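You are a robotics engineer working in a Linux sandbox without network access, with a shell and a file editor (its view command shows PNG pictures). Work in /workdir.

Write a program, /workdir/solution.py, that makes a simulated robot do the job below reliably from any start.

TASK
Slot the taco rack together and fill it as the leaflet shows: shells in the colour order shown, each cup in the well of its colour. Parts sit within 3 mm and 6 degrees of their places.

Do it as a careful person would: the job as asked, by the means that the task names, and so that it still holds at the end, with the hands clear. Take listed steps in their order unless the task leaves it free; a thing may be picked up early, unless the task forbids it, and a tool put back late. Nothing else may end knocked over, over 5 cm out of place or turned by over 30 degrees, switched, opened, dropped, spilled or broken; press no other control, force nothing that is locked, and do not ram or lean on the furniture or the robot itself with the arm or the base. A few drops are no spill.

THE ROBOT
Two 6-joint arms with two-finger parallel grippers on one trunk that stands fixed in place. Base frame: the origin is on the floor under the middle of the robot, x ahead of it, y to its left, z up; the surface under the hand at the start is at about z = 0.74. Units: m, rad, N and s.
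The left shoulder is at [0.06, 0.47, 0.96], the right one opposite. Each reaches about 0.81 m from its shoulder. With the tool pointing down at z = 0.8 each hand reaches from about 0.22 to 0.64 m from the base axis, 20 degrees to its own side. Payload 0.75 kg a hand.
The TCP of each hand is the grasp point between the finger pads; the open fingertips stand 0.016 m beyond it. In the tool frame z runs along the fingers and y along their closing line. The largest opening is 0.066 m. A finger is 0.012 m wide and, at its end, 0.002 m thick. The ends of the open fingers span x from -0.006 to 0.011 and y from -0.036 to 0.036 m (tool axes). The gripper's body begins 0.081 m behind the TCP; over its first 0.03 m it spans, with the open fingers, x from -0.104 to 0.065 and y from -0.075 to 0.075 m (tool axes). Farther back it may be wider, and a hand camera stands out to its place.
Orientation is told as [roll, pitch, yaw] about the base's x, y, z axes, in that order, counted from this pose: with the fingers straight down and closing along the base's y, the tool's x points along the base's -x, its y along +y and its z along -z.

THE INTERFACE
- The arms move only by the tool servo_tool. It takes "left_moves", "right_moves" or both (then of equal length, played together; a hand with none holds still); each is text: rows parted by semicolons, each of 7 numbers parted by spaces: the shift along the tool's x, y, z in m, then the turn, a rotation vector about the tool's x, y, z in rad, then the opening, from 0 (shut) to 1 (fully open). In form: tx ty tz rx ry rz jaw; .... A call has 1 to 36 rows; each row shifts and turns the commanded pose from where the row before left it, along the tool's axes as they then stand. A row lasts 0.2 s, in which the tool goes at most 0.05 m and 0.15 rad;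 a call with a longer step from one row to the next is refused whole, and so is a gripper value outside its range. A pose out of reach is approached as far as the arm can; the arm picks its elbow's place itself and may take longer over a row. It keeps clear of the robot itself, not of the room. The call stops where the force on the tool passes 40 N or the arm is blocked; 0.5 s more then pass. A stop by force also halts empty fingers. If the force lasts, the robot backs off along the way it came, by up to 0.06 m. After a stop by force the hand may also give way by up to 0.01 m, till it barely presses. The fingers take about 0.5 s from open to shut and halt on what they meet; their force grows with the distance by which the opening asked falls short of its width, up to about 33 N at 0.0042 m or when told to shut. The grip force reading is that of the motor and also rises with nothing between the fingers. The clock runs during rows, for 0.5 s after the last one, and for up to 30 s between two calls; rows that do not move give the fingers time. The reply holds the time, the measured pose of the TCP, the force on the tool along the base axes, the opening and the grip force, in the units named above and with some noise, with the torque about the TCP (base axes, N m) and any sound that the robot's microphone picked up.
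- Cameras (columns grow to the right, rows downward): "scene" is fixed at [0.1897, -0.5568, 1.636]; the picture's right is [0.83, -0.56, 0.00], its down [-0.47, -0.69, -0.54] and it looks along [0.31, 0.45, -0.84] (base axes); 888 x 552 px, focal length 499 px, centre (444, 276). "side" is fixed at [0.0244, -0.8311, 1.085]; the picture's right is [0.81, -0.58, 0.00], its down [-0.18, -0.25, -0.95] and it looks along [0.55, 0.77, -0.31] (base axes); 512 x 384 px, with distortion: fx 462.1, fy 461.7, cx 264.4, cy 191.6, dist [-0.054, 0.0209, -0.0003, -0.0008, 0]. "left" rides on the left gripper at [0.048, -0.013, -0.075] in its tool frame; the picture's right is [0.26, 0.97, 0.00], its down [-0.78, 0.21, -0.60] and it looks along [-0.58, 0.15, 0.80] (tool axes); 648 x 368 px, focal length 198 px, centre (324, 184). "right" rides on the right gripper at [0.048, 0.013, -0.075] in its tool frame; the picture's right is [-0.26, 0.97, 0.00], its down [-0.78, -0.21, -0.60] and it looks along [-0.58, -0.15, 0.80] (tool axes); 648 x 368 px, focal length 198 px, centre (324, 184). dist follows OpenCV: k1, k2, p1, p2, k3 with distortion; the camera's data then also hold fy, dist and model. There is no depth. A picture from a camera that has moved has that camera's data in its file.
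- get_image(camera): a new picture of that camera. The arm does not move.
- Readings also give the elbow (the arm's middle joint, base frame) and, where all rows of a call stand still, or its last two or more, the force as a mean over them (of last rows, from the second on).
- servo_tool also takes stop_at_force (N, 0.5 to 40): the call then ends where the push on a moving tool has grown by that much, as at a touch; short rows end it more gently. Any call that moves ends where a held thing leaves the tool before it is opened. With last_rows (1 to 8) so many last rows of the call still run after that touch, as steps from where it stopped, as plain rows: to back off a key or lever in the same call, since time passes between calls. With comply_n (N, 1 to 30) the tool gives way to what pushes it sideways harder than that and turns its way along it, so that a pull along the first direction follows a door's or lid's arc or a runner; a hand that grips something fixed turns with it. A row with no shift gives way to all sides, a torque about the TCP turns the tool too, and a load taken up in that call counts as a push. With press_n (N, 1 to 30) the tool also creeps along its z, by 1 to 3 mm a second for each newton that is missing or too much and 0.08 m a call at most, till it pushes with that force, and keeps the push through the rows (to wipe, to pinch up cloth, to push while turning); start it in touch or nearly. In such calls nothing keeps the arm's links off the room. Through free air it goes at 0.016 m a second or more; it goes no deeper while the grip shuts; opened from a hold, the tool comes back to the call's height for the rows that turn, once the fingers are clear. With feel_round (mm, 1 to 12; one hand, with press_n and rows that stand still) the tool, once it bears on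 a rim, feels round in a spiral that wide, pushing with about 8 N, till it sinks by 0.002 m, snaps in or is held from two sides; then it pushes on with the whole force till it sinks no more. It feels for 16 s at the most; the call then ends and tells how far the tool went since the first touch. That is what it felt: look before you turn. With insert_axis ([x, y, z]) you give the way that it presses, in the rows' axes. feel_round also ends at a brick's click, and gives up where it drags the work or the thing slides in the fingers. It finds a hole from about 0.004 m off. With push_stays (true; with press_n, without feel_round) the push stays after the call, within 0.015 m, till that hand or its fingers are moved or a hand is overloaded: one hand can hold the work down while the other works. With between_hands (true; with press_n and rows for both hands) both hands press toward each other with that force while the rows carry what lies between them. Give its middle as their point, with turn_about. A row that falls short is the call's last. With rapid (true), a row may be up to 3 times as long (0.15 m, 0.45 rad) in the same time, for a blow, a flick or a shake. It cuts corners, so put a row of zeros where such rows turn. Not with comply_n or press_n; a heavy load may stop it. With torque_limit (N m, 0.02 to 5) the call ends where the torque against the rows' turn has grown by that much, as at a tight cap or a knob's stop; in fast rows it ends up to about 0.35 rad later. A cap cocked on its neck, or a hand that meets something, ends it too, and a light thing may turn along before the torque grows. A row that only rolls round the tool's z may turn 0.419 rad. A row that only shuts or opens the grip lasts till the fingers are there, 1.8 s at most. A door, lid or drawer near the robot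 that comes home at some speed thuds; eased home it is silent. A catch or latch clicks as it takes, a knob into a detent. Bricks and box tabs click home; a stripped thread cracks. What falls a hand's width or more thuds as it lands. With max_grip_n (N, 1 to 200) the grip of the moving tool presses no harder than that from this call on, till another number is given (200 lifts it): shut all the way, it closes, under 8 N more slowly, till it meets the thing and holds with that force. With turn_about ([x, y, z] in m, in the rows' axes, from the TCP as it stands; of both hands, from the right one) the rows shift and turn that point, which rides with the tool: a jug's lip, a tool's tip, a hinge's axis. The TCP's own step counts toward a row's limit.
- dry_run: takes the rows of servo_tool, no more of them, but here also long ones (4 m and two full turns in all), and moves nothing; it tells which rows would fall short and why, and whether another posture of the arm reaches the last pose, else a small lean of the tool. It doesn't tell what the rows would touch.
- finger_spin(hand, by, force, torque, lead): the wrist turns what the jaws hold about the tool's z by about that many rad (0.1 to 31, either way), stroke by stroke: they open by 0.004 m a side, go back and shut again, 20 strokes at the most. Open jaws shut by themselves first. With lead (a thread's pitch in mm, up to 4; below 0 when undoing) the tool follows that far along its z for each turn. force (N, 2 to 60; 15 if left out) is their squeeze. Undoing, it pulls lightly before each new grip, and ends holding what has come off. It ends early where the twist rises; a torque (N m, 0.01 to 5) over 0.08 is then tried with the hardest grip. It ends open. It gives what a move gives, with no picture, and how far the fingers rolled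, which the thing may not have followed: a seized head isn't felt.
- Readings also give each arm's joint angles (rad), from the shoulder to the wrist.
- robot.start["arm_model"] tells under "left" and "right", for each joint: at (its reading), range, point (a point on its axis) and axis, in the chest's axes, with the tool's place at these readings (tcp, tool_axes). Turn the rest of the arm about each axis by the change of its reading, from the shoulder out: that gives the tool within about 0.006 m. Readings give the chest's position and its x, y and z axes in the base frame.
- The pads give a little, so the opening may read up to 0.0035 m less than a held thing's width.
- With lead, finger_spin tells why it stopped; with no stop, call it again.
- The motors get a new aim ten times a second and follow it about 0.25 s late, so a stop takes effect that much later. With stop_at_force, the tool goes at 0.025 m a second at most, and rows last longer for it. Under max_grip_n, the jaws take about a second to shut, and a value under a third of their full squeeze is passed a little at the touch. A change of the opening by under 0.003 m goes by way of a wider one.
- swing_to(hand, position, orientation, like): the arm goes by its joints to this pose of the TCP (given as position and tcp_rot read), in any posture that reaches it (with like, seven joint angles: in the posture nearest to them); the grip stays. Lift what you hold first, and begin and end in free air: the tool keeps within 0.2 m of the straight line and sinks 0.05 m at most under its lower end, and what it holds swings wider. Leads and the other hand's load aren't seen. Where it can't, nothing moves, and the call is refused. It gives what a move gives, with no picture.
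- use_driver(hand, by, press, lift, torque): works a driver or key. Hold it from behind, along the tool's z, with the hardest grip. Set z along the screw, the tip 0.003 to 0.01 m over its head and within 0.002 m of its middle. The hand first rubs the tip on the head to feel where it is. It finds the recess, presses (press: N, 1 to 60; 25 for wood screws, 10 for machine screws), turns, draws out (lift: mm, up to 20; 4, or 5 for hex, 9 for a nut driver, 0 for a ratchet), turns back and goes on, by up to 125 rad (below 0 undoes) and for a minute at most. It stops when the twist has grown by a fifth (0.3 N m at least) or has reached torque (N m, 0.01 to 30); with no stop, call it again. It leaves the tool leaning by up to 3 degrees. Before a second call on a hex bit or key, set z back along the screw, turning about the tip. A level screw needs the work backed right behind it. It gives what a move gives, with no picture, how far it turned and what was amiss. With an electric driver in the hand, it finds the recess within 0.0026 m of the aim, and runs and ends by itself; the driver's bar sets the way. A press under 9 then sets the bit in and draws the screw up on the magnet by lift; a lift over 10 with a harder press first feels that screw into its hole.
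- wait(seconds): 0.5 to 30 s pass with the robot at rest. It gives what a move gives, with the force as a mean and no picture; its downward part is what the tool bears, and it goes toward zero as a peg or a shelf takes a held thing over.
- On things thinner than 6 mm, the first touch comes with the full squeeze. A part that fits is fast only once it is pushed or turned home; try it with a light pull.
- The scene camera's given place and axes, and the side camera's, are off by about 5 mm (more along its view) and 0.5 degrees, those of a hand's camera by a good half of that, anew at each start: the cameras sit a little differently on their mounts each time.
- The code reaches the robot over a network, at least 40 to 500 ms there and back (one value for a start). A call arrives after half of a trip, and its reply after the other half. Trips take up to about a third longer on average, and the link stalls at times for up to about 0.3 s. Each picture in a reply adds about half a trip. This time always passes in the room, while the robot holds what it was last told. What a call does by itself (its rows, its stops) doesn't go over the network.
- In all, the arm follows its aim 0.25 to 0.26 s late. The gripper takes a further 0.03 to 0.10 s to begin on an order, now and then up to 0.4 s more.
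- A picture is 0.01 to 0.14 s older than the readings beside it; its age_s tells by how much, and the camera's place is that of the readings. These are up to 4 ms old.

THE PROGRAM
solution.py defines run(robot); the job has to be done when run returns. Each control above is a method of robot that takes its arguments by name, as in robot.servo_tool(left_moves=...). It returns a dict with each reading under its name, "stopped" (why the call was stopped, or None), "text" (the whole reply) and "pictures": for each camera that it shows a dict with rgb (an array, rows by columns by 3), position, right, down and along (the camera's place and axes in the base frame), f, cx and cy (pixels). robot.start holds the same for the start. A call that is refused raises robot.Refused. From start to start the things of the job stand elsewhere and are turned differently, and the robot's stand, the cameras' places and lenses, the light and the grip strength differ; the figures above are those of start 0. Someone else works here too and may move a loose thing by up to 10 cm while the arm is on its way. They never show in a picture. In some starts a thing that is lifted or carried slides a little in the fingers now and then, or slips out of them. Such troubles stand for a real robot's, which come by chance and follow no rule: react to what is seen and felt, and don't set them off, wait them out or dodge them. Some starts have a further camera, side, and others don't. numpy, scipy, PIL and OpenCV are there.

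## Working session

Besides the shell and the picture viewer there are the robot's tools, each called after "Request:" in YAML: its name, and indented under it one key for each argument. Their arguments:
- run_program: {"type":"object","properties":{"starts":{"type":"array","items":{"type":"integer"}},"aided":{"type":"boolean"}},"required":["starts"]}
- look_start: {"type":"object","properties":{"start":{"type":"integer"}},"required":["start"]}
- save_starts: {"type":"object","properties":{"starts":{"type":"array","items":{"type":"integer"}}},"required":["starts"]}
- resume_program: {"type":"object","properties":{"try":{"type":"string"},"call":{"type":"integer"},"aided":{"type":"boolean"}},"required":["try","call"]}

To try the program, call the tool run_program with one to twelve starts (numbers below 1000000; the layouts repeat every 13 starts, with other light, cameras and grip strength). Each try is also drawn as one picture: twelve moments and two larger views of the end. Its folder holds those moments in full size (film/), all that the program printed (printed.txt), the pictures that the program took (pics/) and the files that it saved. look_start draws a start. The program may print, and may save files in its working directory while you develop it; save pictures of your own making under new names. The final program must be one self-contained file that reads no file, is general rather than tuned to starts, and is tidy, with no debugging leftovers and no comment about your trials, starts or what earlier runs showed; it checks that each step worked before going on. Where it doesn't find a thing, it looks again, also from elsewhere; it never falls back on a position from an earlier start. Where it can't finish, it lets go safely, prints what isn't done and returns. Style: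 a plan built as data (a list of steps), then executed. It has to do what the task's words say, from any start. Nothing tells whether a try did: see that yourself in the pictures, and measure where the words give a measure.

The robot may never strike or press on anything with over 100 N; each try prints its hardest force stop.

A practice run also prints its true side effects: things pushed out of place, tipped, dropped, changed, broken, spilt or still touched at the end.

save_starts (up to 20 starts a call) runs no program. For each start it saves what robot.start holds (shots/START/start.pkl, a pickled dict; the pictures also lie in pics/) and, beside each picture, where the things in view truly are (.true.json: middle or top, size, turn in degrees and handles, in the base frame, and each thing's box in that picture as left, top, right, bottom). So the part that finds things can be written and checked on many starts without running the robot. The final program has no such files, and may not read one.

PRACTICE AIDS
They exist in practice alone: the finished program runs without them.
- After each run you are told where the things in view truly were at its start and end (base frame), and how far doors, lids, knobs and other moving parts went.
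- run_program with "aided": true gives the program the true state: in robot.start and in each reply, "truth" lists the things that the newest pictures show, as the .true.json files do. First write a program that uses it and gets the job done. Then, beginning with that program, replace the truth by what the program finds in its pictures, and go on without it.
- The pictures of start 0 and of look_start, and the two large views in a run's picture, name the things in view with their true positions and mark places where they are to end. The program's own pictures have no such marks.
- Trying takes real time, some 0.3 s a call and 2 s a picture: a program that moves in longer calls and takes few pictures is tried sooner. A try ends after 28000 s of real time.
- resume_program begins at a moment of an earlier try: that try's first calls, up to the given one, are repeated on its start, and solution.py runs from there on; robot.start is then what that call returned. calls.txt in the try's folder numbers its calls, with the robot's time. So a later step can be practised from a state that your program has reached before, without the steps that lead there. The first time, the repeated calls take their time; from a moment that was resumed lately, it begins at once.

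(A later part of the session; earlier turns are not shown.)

```bash
cd /workdir/dev; cat src/h_bench.py src/i_job.py
```

```text
# ---------------------------------------------------------------- knowing the table and moving over it

REGION = grid((0.17, 0.86), (-0.66, 0.5), 6 * MM)
PARKS = [(0.22, 0.42, 1.0), (0.24, 0.17, 1.04)]
SURE, LIKELY = 0.55, 0.38
ROUGHLY = np.array([7 * MM, 7 * MM, 0, 0, 0, 3 * DEG])
NEARLY = np.array([2 * MM, 2 * MM, 0, 0, 0, 0.8 * DEG])


class Bench:
    """The arms and the things, with the means to look at them and to move among them."""

    def __init__(self, robot):
        self.robot = robot
        self.arms = {side: Arm(robot, side) for side in SHOULDERS}
        self.board, self.holder = Thing(BOARD_KIND), Thing(HOLDER_KIND)
        self.bystanders = [Thing(TURNTABLE_KIND), Thing(LEAFLET_KIND)]
        self.parts = [Thing(kind, frame((0, y, 6 * MM)), self.holder) for kind, y in HOLDER_STOCK]
        self.parts += [Thing(kind) for kind in LOOSE_STOCK]
        self.things = [self.board, self.holder, *self.bystanders, *self.parts]
        self.scene_pose = camera_pose(robot.start['pictures']['scene'])
        self.scene, self.decoys = None, []

    def other(self, arm):
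        return next(other for other in self.arms.values() if other is not arm)

    def load(self, arm):
        return next((thing for thing in self.parts if thing.bearer is arm), None)

    def bodies(self, *without):
        return [thing.body for thing in self.things if thing not in without]

    def group(self, root):
        """The things that rest on a thing, with itself."""
        return [thing for thing in self.things if thing.root is root]

    def outline(self, root):
        return [(thing.kind.shape, inverse(root.pose) @ thing.pose) for thing in self.group(root)]

    # ------------------------------------------------------------ moving

    def missing(self):
        return [thing for thing in self.things if thing.lost and thing not in self.bystanders]

    def way_to(self, arm, goal, bodies=()):
        """A clear way for a hand, or None; and points on the hand and on its load."""
        load, points = self.load(arm), hand_points(max(arm.width, arm.jaw * OPEN))
        if load:
            points = np.vstack([points, carry(load.place, load.kind.points)])
        floor = [(PALM_FLOOR[0], raised(SAME, 0.06))] if self.missing() else []
        routes = [route] if load and load.kind.stands else [route, joint_route]
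        return clear_way(arm.side, arm.goal, goal, points, [*FURNITURE, *floor, *self.bodies(load), *bodies], routes), points

    def in_the_way(self, other, poses, points):
        """Whether an arm comes near the points on their way through the poses, and nearer than it is at first."""
        rooms = clearance(carry(np.array(poses), points), other.bodies)
        return rooms.min() < min(0.025, rooms[0] - 2 * MM)

    def travel(self, arm, goal, then=()):
        """Take a hand to a pose through free air; the other arm makes room for that, and for the poses after it."""
        way, points = self.way_to(arm, goal)
        if way is None and not self.load(arm):
            self.park(arm)
            way, points = self.way_to(arm, goal)
        if way is None:
            raise Trouble(f'the {arm.side} arm has no clear way')
        other = self.other(arm)
        if self.in_the_way(other, [*way, *then], points) and not self.load(other):
            self.park(other)
        arm.follow(way)

    def park(self, arm, spot=PARKS[0]):
        goal = pointing(np.multiply(spot, (1, arm.sign, 1)), 0)
        if arm.on_track and norm(gap(arm.goal, goal)) < 0.01:
            return
        way = arm.on_track and (self.way_to(arm, goal, self.other(arm).bodies)[0] or self.way_to(arm, goal)[0])
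        if way:
            arm.follow(way)
        else:
            self.lift_clear(arm)
            arm.swing(goal)

    def lift_clear(self, arm, height=0.15):
        rise = TABLE + height - carry(arm.goal, TIP)[2]
        if rise > 0:
            arm.shift(within_reach(arm.side, raised(arm.goal, rise)), 0.015)

    def clear_viewpoints(self, arm, tools, bodies=()):
        """(cost, tool) of those viewpoints that the arm can take with room to spare, the easiest first."""
        bodies = [*FURNITURE, *self.bodies(), *bodies]
        costs = strain(arm.side, tools) + 4 * np.linalg.norm(tools[:, :3, 3] - arm.goal[:3, 3], axis=1)
        able = np.isfinite(costs)
        costs[able] += crowding(clearance(carry(tools[able], hand_points(OPEN)), bodies), 0.025, 0.045)
        return [(costs[index], tools[index]) for index in np.argsort(costs) if np.isfinite(costs[index])]

    def watch(self, arm, thing, pose, bodies=()):
        """Put a hand where its camera best sees a thing at a pose, and the board; tells whether there is such a place."""
        others = [*self.bodies(thing, self.board), *self.other(arm).bodies]
        slack = freedom(pose, pose, [2 * MM, 1 * MM, 2 * MM, 1 * DEG, 2 * DEG, 0.5 * DEG])
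        tools = np.array([*viewpoints(arm, carry(pose, thing.kind.middle)), arm.goal])
        options = []
        for cost, tool in self.clear_viewpoints(arm, tools, [*bodies, *self.other(arm).bodies])[:50]:
            view = arm.view_from(tool)
            doubts = (doubt(view, thing.kind.shape, pose, slack, others)
                      + doubt(view, BOARD, self.board.pose, arm.wobble(self.board.pose, 2), [*others, (thing.kind.shape, pose)]))
            options.append((cost + 6 * doubts, tool))
        tried = []
        for _, tool in sorted(options, key=lambda option: option[0])[:16]:
            if len(tried) < 2 and all(norm(gap(tool, other)[:3]) > 0.06 for other in tried):
                arm.set_jaws(OPEN, wait=False)
                way, points = self.way_to(arm, tool)
                if way and not self.in_the_way(self.other(arm), way, points):
                    arm.follow(way)
                    tried.append(tool)
                    if self.anchor(arm, arm.look()):
                        break
        return bool(tried)

    # ------------------------------------------------------------ finding things

    def overview(self, data=None):
        data = data or self.robot.get_image(camera='scene')['pictures']['scene']
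        arms = [body for arm in self.arms.values() for body in arm.bodies]
        self.scene = Picture(data, self.scene_pose, Picture(data, self.scene_pose, blockers=arms).table_gain(), arms)
        return self.scene

    def candidates(self, picture, thing, region=REGION):
        """(merit, pose) of the places where a picture may show a thing that stands on the table."""
        kind = thing.kind
        others = [other.body for other in self.things if not other.root.lost and other.root is not thing]
        yaws = {LEAFLET_KIND: (-0.5, 0.5), TURNTABLE_KIND: (0, 0.01)}.get(kind, (0, 2 * np.pi / len(kind.twins)))
        found = spot(picture, self.outline(thing), [(STANDING, yaws)], kind.key, region, others, 5 if kind.stands else 3)
        if len(kind.twins) > 2:
            ring = at_height(circle(0.040), 0.03)
            found = [(merit * (1 - excess(lookup(picture.tone('wood'), picture.project(carry(pose, ring))).mean(), 0.4, 0.6)), pose)
                     for merit, pose in found]
        return [(merit, level(pose)) for merit, pose in found]

    def vacant(self, thing, pose):
        """Whether a thing could stand at a pose: no other is known there, and it was not looked for there in vain."""
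        core = carry(pose, at_height((np.vstack([thing.kind.sole, thing.kind.middle]) + thing.kind.middle)[:, :2] / 2, 0.01))
        known = [other.body for other in self.things if not other.root.lost and other.root is not thing]
        in_vain = sum(kind is thing.kind and norm(place[:2, 3] - pose[:2, 3]) < 0.03 for kind, place in self.decoys)
        return clearance(core, known) > 0 and in_vain < 2

    def outlooks(self):
        """Pictures of the table, from ever more places."""
        for park in PARKS:
            for arm in self.arms.values():
                self.park(arm, park)
            yield self.overview()
        for arm in self.arms.values():
            self.park(arm)
        for arm, (x, y, heading) in itertools.product(self.arms.values(), ((0.42, 0.36, 0), (0.33, 0.14, -0.6))):
            if not self.load(arm):
                arm.set_jaws(OPEN, wait=False)
                self.travel(arm, pointing((x, y * arm.sign, 0.98), heading * arm.sign, 40 * DEG))
                yield arm.look()

    def survey(self, needed=None):
        """Look for the things whose places are not known, until those that are needed are found."""
        needed, seen = needed or self.missing(), {thing.kind: [] for thing in self.things if thing.lost}
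        if not any(thing.lost for thing in needed):
            return
        for count, picture in enumerate(self.outlooks()):
            for kind, found in seen.items():
                missing = [thing for thing in self.things if thing.lost and thing.kind is kind]
                if missing:
                    found += self.candidates(picture, missing[0])
                for thing in missing:
                    merit, pose = max((place for place in found if self.vacant(thing, place[1])),
                                      key=lambda place: place[0], default=(0, None))
                    if merit > (SURE if count < 2 and thing in self.parts else LIKELY):
                        thing.place, thing.lost = pose, False
            if not any(thing.lost for thing in needed):
                return
        raise Trouble('not found: ' + ', '.join(thing.kind.name for thing in needed if thing.lost))

    def fit_near(self, arm, picture, thing, guess, sizes, wobble=1.0):
        """(merit, fit) of a standing thing, with all that rests on it, near a guess in a hand's picture."""
        parts, others = self.outline(thing), self.bodies(*self.group(thing)) + self.other(arm).bodies
        slack = np.c_[freedom(guess, guess, sizes), arm.wobble(guess, wobble)]
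        fit = locate(picture, parts, guess, slack, others)
        return np.sqrt(fit.support * likeness(picture, parts, fit.pose, others)), fit

    def sight(self, arm, picture, thing, sizes, wobble=1.0):
        """Place a standing thing by a hand's picture, which is searched if the thing isn't where it was."""
        last = level(thing.pose)
        merit, fit = self.fit_near(arm, picture, thing, last, sizes, wobble)
        if merit < SURE:
            nearby = REGION[np.linalg.norm(REGION - carry(last, thing.kind.key[1])[:2], axis=1) < 0.15]
            guesses = [pose for _, pose in self.candidates(picture, thing, nearby) if self.vacant(thing, pose)]
            fits = [self.fit_near(arm, picture, thing, guess, ROUGHLY, wobble) for guess in guesses]
            merit, fit = max([(merit, fit), *fits], key=lambda option: option[0])
        if merit < LIKELY:
            thing.lost = True
            self.decoys.append((thing.kind, last))
            raise Trouble(f'the {thing.kind.name} is not where it was')
        thing.place = fit.pose
        return gap(last, fit.pose)

    # ------------------------------------------------------------ measuring

    def anchor(self, arm, picture):
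        """Place the board by a hand's picture, where that shows enough of it."""
        board, others = level(self.board.pose), self.bodies(self.board) + self.other(arm).bodies
        fit = locate(picture, [(BOARD, SAME)], board, np.c_[freedom(board, board, NEARLY), arm.wobble(board, 1.5)], others)
        if fit.support > 0.55 and fit.count > 25:
            self.board.place = fit.pose
            return True
        return False

    def pictures_of_rack(self, arms):
        """A picture from each hand, placed so that all agree on the board as the last one sees it."""
        pictures, places, anchored = [], [], False
        for arm in arms:
            pictures.append(arm.look())
            anchored |= self.anchor(arm, pictures[-1])
            places.append(inverse(self.board.pose) @ pictures[-1].pose)
        if not anchored and len(arms) > 1 and norm(self.sight(arms[0], pictures[0], self.board, ROUGHLY)[:2]) > 0.01:
            raise Trouble('the board has been moved')
        for arm, picture, place in zip(arms, pictures, places):
            picture.pose = self.board.pose @ place if anchored else picture.pose
            picture.blockers += self.other(arm).bodies
        return pictures

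    def measure(self, thing, pictures, slack):
        """Place a part by pictures, the most telling first; returns how well it fits that one."""
        parts, others, best = [(thing.kind.shape, SAME)], self.bodies(thing), (-1, None)
        for widening in (1, 3):
            fit = locate(pictures[0], parts, thing.pose, slack * widening, others)
            best = max(best, (fit.support if fit.count > 15 else 0, fit), key=lambda option: option[0])
            if best[0] > 0.65:
                break
        support, fit = best
        if support > LIKELY:
            for picture in pictures[1:]:
                fit = refine(picture, parts, fit.pose, np.linalg.cholesky(fit.spread), others=others, reaches=(3, 2, 2, 1.5))
            thing.put(fit.pose, thing.bearer)
        return support

    # ------------------------------------------------------------ calibration

    def calibration_views(self, arm):
        """Five poses that show the board, as unlike in their joint angles as can be had with ease."""
        tools = np.vstack([viewpoints(arm, carry(self.board.pose, (x, 0, BOARD_TOP)), (0.22, 0.28), (-30, 0, 30))
                           for x in (-0.08, 0.08)])
        tools = tools[carry(tools, hand_points(OPEN))[..., 2].min(1) > TABLE + 0.085]
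        costs, tools = map(np.array, zip(*self.clear_viewpoints(arm, tools)))
        joints, chosen = joints_for(arm.side, tools) * (3, 2, 2, 1, 1.5, 0.7), [costs.argmin()]
        while len(chosen) < 5:
            chosen.append((np.linalg.norm(joints[:, None] - joints[chosen], axis=2).min(1) - 0.15 * costs).argmax())
        return tools[chosen[:1] + sorted(chosen[1:], key=lambda index: joints[index, 5])]

    def calibrate_camera(self, arm):
        self.travel(arm, pointing((0.29, 0.22 * arm.sign, 0.885), 0, -22 * DEG))
        pictures, widths = [], []
        for width in (OPEN / 2, OPEN):
            arm.set_jaws(width)
            pictures.append(arm.look())
            widths.append(arm.width)
        arm.mount = find_mount(arm.side, pictures, widths)[0]

    def calibrate(self):
        """Find how the cameras sit and how far the joints' readings are off, from pictures of the board."""
        self.survey([self.board])
        seen_from_afar, sightings = self.board.pose, []
        for arm in self.arms.values():
            self.calibrate_camera(arm)
            for count, tool in enumerate(self.calibration_views(arm)):
                self.travel(arm, tool)
                board = self.board.pose
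                self.sight(arm, arm.look(), self.board, ROUGHLY, wobble=(10, 6, 4, 3, 3)[count])
                sightings.append((arm.side, arm.joints, inverse(arm.pose) @ self.board.pose))
< truncated lines 277-422 >
...ing.kind.twins), 15 * DEG)
        poses = flat(*SPOTS[bare.mean(1) > 0.85].T[..., None], TABLE, yaws).reshape(-1, 4, 4)
        return poses[clearance(carry(poses, thing.kind.points), [*self.bodies(thing), *reserved]) > 0.035]

    def surroundings(self, thing):
        return FURNITURE + self.bodies(thing)

    def stop_over(self, thing, end, reserved=()):
        """(cost, spot) of the best place on the table for a thing on its way to a pose."""
        return best_stopover(thing.kind, thing.pose, end, self.free_poses(thing, reserved), self.surroundings(thing))

    def free_hand(self, arm):
        """Put what a hand holds down on the handiest bare spot."""
        thing = self.load(arm)
        poses = (self.free_poses(thing)[:, None] @ thing.kind.twins).reshape(-1, 4, 4)
        costs = awkwardness(arm.side, poses @ self.grip_on(thing), thing.kind.release, self.surroundings(thing))
        costs += 10 * np.linalg.norm(poses[:, :3, 3] - thing.pose[:3, 3], axis=1)
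        if not np.isfinite(costs).any():
            raise Trouble(f'there is no room to put the {thing.kind.name} down')
        self.put_down(arm, thing, poses[costs.argmin()])

    def move(self, thing, spot):
        self.put_down(self.pick(thing, best_carry(thing.kind, thing.pose, spot, self.surroundings(thing))), thing, spot)

    def move_aside(self, thing, board, reserved):
        """Move a thing clear of the reserved bodies, best to where it is handy for its seat with the board at a pose."""
        for _ in range(4):
            if not self.loosen(thing):
                break
        for end in (board @ seat_for(thing).place, None):
            spot = self.stop_over(thing, end, reserved)[1]
            if spot is not None:
                return self.move(thing, spot)
        raise Trouble(f'the {thing.kind.name} cannot be moved aside')

    def loosen(self, thing):
        """Tug at a shell that is hard to take, if that helps; tells whether it did."""
        now = handiness(thing, thing.pose, self.surroundings(thing))
        if not thing.kind.cradle or thing.bearer is not None or now < AWKWARD:
            return False
        cost, side, tug = best_tug(thing, self.surroundings(thing))
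        if cost + PARKING_COST < now:
            self.tug(thing, side, tug)
        return cost + PARKING_COST < now

    def make_room(self, thing):
        """Move a loose thing away from one that can't be got at; tells whether there was one to move."""
        around = (ELBOW_ROOM, level(thing.pose))
        near = [other for other in self.spare_parts()
                if other.bearer is None and other is not thing and clearance(carry(other.pose, other.kind.points), [around]) < 0]
        for other in sorted(near, key=lambda other: norm(gap(other.pose, thing.pose)[:3])):
            if self.loosen(other):
                return True
            if np.isfinite(handiness(other, other.pose, self.surroundings(other))):
                self.move_aside(other, self.board.pose, [around])
                return True
        return False

    # ------------------------------------------------------------ sliding the board

    def pull(self, haul):
        arm, (grip, jaws, _) = self.arms[haul.side], haul.pinch
        self.close_in(arm, self.board, grip, jaws, BOARD_TOP + 0.01, leeway=9 * MM)
        if norm(gap(self.board.pose, haul.way[0])[:2]) < 0.01:
            arm.set_jaws(0)
            if not 0.009 < arm.width < 0.032:
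                raise Trouble('the fingers missed the board')
            if self.in_the_way(self.other(arm), haul.way @ grip, hand_points(jaws)):
                self.park(self.other(arm))
            for leg in np.array_split(haul.way[1:haul.steps + 1], (haul.steps + 3) // 4):
                board, hand = level(self.board.pose), arm.pose
                stops = [arm.goal] + [within_reach(arm.side, pose @ inverse(board) @ arm.goal) for pose in leg]
                arm.follow([pose for a, b in zip(stops, stops[1:]) for pose in steady_line(a, b, 0.009)])
                self.board.place = level(arm.pose @ inverse(hand) @ board)
                self.sight(arm, arm.look(), self.board, NEARLY * (1, 1, 0, 0, 0, 4))
                if np.linalg.norm(carry(self.board.pose, BOARD.corners) - carry(leg[-1], BOARD.corners), axis=1).max() > 0.04:
                    break
            arm.relax()
            arm.set_jaws(jaws)
        arm.shift(within_reach(arm.side, raised(arm.goal, 0.08)))
        arm.set_jaws(OPEN)
        self.sight(arm, arm.look(), self.board, ROUGHLY)

    def haul(self, seats, worth):
        """Pull the board toward where the seats can be filled, if that saves enough; tells whether it did."""
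        self.survey()
        later = [seat for seat in self.open_seats() if seat not in seats]
        haul = plan_haul(self.board, seats, later, self.spare_parts(), self.things, worth)
        if haul:
            hands = [body for pose in haul.way[:haul.steps + 1:2] for body in hand_bodies(OPEN, pose @ haul.pinch[0])]
            for thing in haul.in_the_way:
                self.move_aside(thing, haul.way[-1], [*hands, *((BOARD, pose) for pose in haul.way)])
            self.pull(haul)
        return bool(haul)

    def bring_board(self, seats):
        """Slide the board to where the arms can fill the seats, first moving aside what stands in its way."""
        for worth in np.arange(1, 12, 1.5):
            if not self.haul(seats, worth):
                return

    # ------------------------------------------------------------ setting parts in

    def fetch(self, seat):
        """Take a part for a seat, by way of a stop on the table if that is much easier; returns the arm that has it."""
        for _ in range(10):
            end, kind = self.board.pose @ seat.place, seat.kind
            things = self.left_in(seat) or [thing for thing in self.spare_parts() if thing.kind is kind]
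            ease, handiest = cheapest((handiness(thing, thing.pose, self.surroundings(thing)), thing) for thing in things)
            if ease > AWKWARD and any(self.loosen(thing) for thing in things):
                continue
            if np.isinf(ease):
                if handiest.bearer is self.board or not any(self.make_room(thing) for thing in things):
                    raise Trouble(f'no arm can get at the {kind.name}')
                continue
            choice, thing = min(((best_carry(kind, thing.pose, end, self.surroundings(thing)), thing) for thing in things),
                                key=lambda option: option[0].cost)
            if choice.cost > PARKING_COST + 1 and kind.stands:
                cost, spot, other = cheapest((*self.stop_over(thing, end), thing) for thing in things)
                if cost + PARKING_COST < choice.cost:
                    self.move(other, spot)
                    continue
            if np.isfinite(choice.cost):
                return self.pick(thing, choice)
            if not self.haul([seat], worth=-np.inf):
                break
        raise Trouble(f'no arm can take a {kind.name} to its place')

    def check_load(self, arm, thing, watchers):
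        """Measure where the held part is; returns its pose in the board's frame."""
        if self.measure_load(arm, thing, self.pictures_of_rack([*watchers, arm])) < LIKELY and not self.holds(arm, thing):
            raise Trouble(f'the {thing.kind.name} is not in the fingers')
        return inverse(self.board.pose) @ thing.pose

    def tool_for(self, thing, place):
        return self.board.pose @ place @ self.grip_on(thing)

    def line_up(self, arm, thing, watchers, place):
        self.check_load(arm, thing, watchers)
        for _ in range(3):
            arm.settle(self.tool_for(thing, place), 0.7 * MM)
            seen = self.check_load(arm, thing, watchers)
            miss = carry(inverse(place) @ seen, thing.kind.sole) - thing.kind.sole
            if abs(miss[:, :2]).max() < 1.3 * MM and (thing.kind.cradle or np.ptp(miss[:, 2]) < 3 * MM):
                return

    def lower(self, arm, thing, watchers, place):
        """Take a part down through its stages, wiggling it where it catches; tells whether it went all the way."""
        def sunk(stage):
            return thing.kind.height(inverse(place) @ self.check_load(arm, thing, watchers)) < stage.gate

        def go(offsets, pace):
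            stops = [arm.goal] + [self.tool_for(thing, place @ offset) for offset in offsets]
            arm.follow([pose for a, b in zip(stops, stops[1:]) for pose in steady_line(a, b, pace)])

        for stage in thing.kind.stages:
            go(stage.way, 3 * MM)
            if not sunk(stage):
                sole = carry(inverse(self.board.pose @ place) @ thing.pose, thing.kind.sole)[:, 2].mean()
                go([frame((x, y, max(sole - 6 * MM, stage.way[-1][2, 3]))) for x, y in WIGGLE] + [stage.way[-1]], 1 * MM)
                if not sunk(stage):
                    return False
        return True

    def set_in(self, arm, thing, seat):
        """Set the held part in its seat, with the other hand's camera watching, and let it go there."""
        kind = thing.kind
        aim = place = inverse(self.board.pose) @ self.best_twin(arm, thing, self.board.pose @ seat.place)
        tools = [self.tool_for(thing, place @ offset) for offset in (raised(kind.hover, 0.015), SAME)]
        self.travel(arm, tools[0], tools)
        sweep = [body for tool in (tools[1], raised(tools[0], 0.03)) for body in hand_bodies(kind.release, tool)]
        watcher = self.other(arm)
        watchers = [watcher] if self.watch(watcher, thing, self.board.pose @ place @ between(SAME, kind.hover, 0.5), sweep) else []
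        for leeway in np.array([0.7, 0.8, 0.9, 1, 1]) * kind.leeway:
            self.line_up(arm, thing, watchers, aim @ kind.hover)
            if self.lower(arm, thing, watchers, aim):
                if not kind.cradle or self.sits(thing, seat, self.pictures_of_rack([*watchers, arm]), leeway):
                    self.let_go(arm, thing, self.board)
                    return watchers
                miss = carry(inverse(self.board.pose @ place) @ thing.pose, kind.middle)
                aim = aim @ frame(np.clip(-0.6 * miss, -2 * MM, 2 * MM) * (1, 1, 0))
            arm.shift(raised(arm.goal, kind.hover[2, 3] + 5 * MM), 0.008)
        raise Trouble(f'the {kind.name} would not go in')

    def sits(self, thing, seat, pictures, leeway=None):
        """Whether the pictures show a part down in its seat, and near enough to its middle."""
        kind, home = thing.kind, self.board.pose @ seat.place
        support = self.measure(thing, pictures, freedom(thing.pose, thing.pose @ frame(kind.middle), LOOSE))
        off = inverse(home) @ thing.pose
        if support < LIKELY or abs(kind.height(off)) > kind.stages[-1].gate or lean_of(off) > 2 * MOST_ASKEW:
            return False
        thing.put(home @ flat(*off[:2, 3], 0, yaw_of(off)), thing.bearer)
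        self.measure(thing, pictures, freedom(thing.pose, thing.pose, SEATED))
        distance, angle = misplacement(kind, thing.pose, home)
        return distance < (leeway or kind.leeway) and angle < MOST_ASKEW

    def close_look(self, thing):
        """Pictures of a part on the board from both hands, each placed to see it well."""
        self.withdraw()
        watchers = [arm for arm in self.arms.values() if self.watch(arm, thing, thing.pose)]
        if not watchers:
            raise Trouble(f'no camera can be brought to the {thing.kind.name}')
        watchers.sort(key=lambda arm: -norm(gap(arm.pose, thing.pose)[:3]))
        return self.pictures_of_rack(watchers)

    def install(self, seat):
        """Fill a seat, unless a second look shows that the part that was left there sits well after all."""
        self.survey()
        for thing in self.left_in(seat):
            if self.sits(thing, seat, self.close_look(thing)):
                break
        else:
            arm = next((arm for arm in self.arms.values() if self.load(arm)), None) or self.fetch(seat)
            thing = self.load(arm)
            watchers = self.set_in(arm, thing, seat)
            if not self.sits(thing, seat, self.pictures_of_rack([*watchers, arm])):
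                raise Trouble(f'the {thing.kind.name} does not sit well')
        self.filled[seat.name] = thing

    def review(self):
        """Look the shells and cups over once more, and set in again what has shifted."""
        if not self.open_seats():
            pictures = self.close_look(self.filled[SEATS[-3].name])
            for seat in SEATS:
                if seat.kind.stands and not self.sits(self.filled[seat.name], seat, pictures, leeway=5 * MM):
                    del self.filled[seat.name]
        for seat in self.open_seats():
            self.install(seat)

    def withdraw(self):
        for arm in self.arms.values():
            self.park(arm)

    def recover(self, afresh):
        """After trouble, get the hands into free air and put down what they hold; a plate only to start afresh."""
        for arm in self.arms.values():
            load = self.load(arm)
            if not load and arm.width < 0.058:
                arm.set_jaws(arm.width + 0.008)
            self.lift_clear(arm)
            if load and not self.holds(arm, load):
                load.put(level(load.pose), None)
                load.lost = True
            if not arm.on_track:
                arm.swing(arm.pose)
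        for arm in self.arms.values():
            if self.load(arm) and (afresh or self.load(arm).kind.stands):
                self.free_hand(arm)


Step = namedtuple('Step', 'name action arguments', defaults=[()])
TRIES = 6
PLAN = [
    Step('calibrate on the board', Job.calibrate),
    Step('slide the board to where the rack can be built', Job.bring_board, (RACK_SEATS,)),
    *(Step(f'set in {seat.name}', Job.install, (seat,)) for seat in RACK_SEATS),
    Step('slide the board to where the rack can be filled', Job.bring_board, (FILLING_SEATS,)),
    *(Step(f'set in {seat.name}', Job.install, (seat,)) for seat in FILLING_SEATS),
    Step('look the rack over', Job.review),
    Step('take the hands away', Job.withdraw),
]
GIVING_UP = Step('put everything down and take the hands away', Job.withdraw)


def carry_out(job, step, tries=range(TRIES)):
    """Do a step, trying again after trouble; tells whether it was done."""
    for attempt in tries:
        try:
            if attempt:
                job.recover(afresh=attempt >= TRIES - 2)
            step.action(job, *step.arguments)
            return True
        except (Trouble, job.robot.Refused) as trouble:
            print(f'{step.name}: {trouble}')
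    return False


def run(robot):
    job = Job(robot)
    for index, step in enumerate(PLAN):
        if not carry_out(job, step):
            carry_out(job, GIVING_UP, range(TRIES, TRIES + 3))
            print('Not done: ' + '; '.join(step.name for step in PLAN[index:]))
            return
    print('The taco rack is built and filled.')
```

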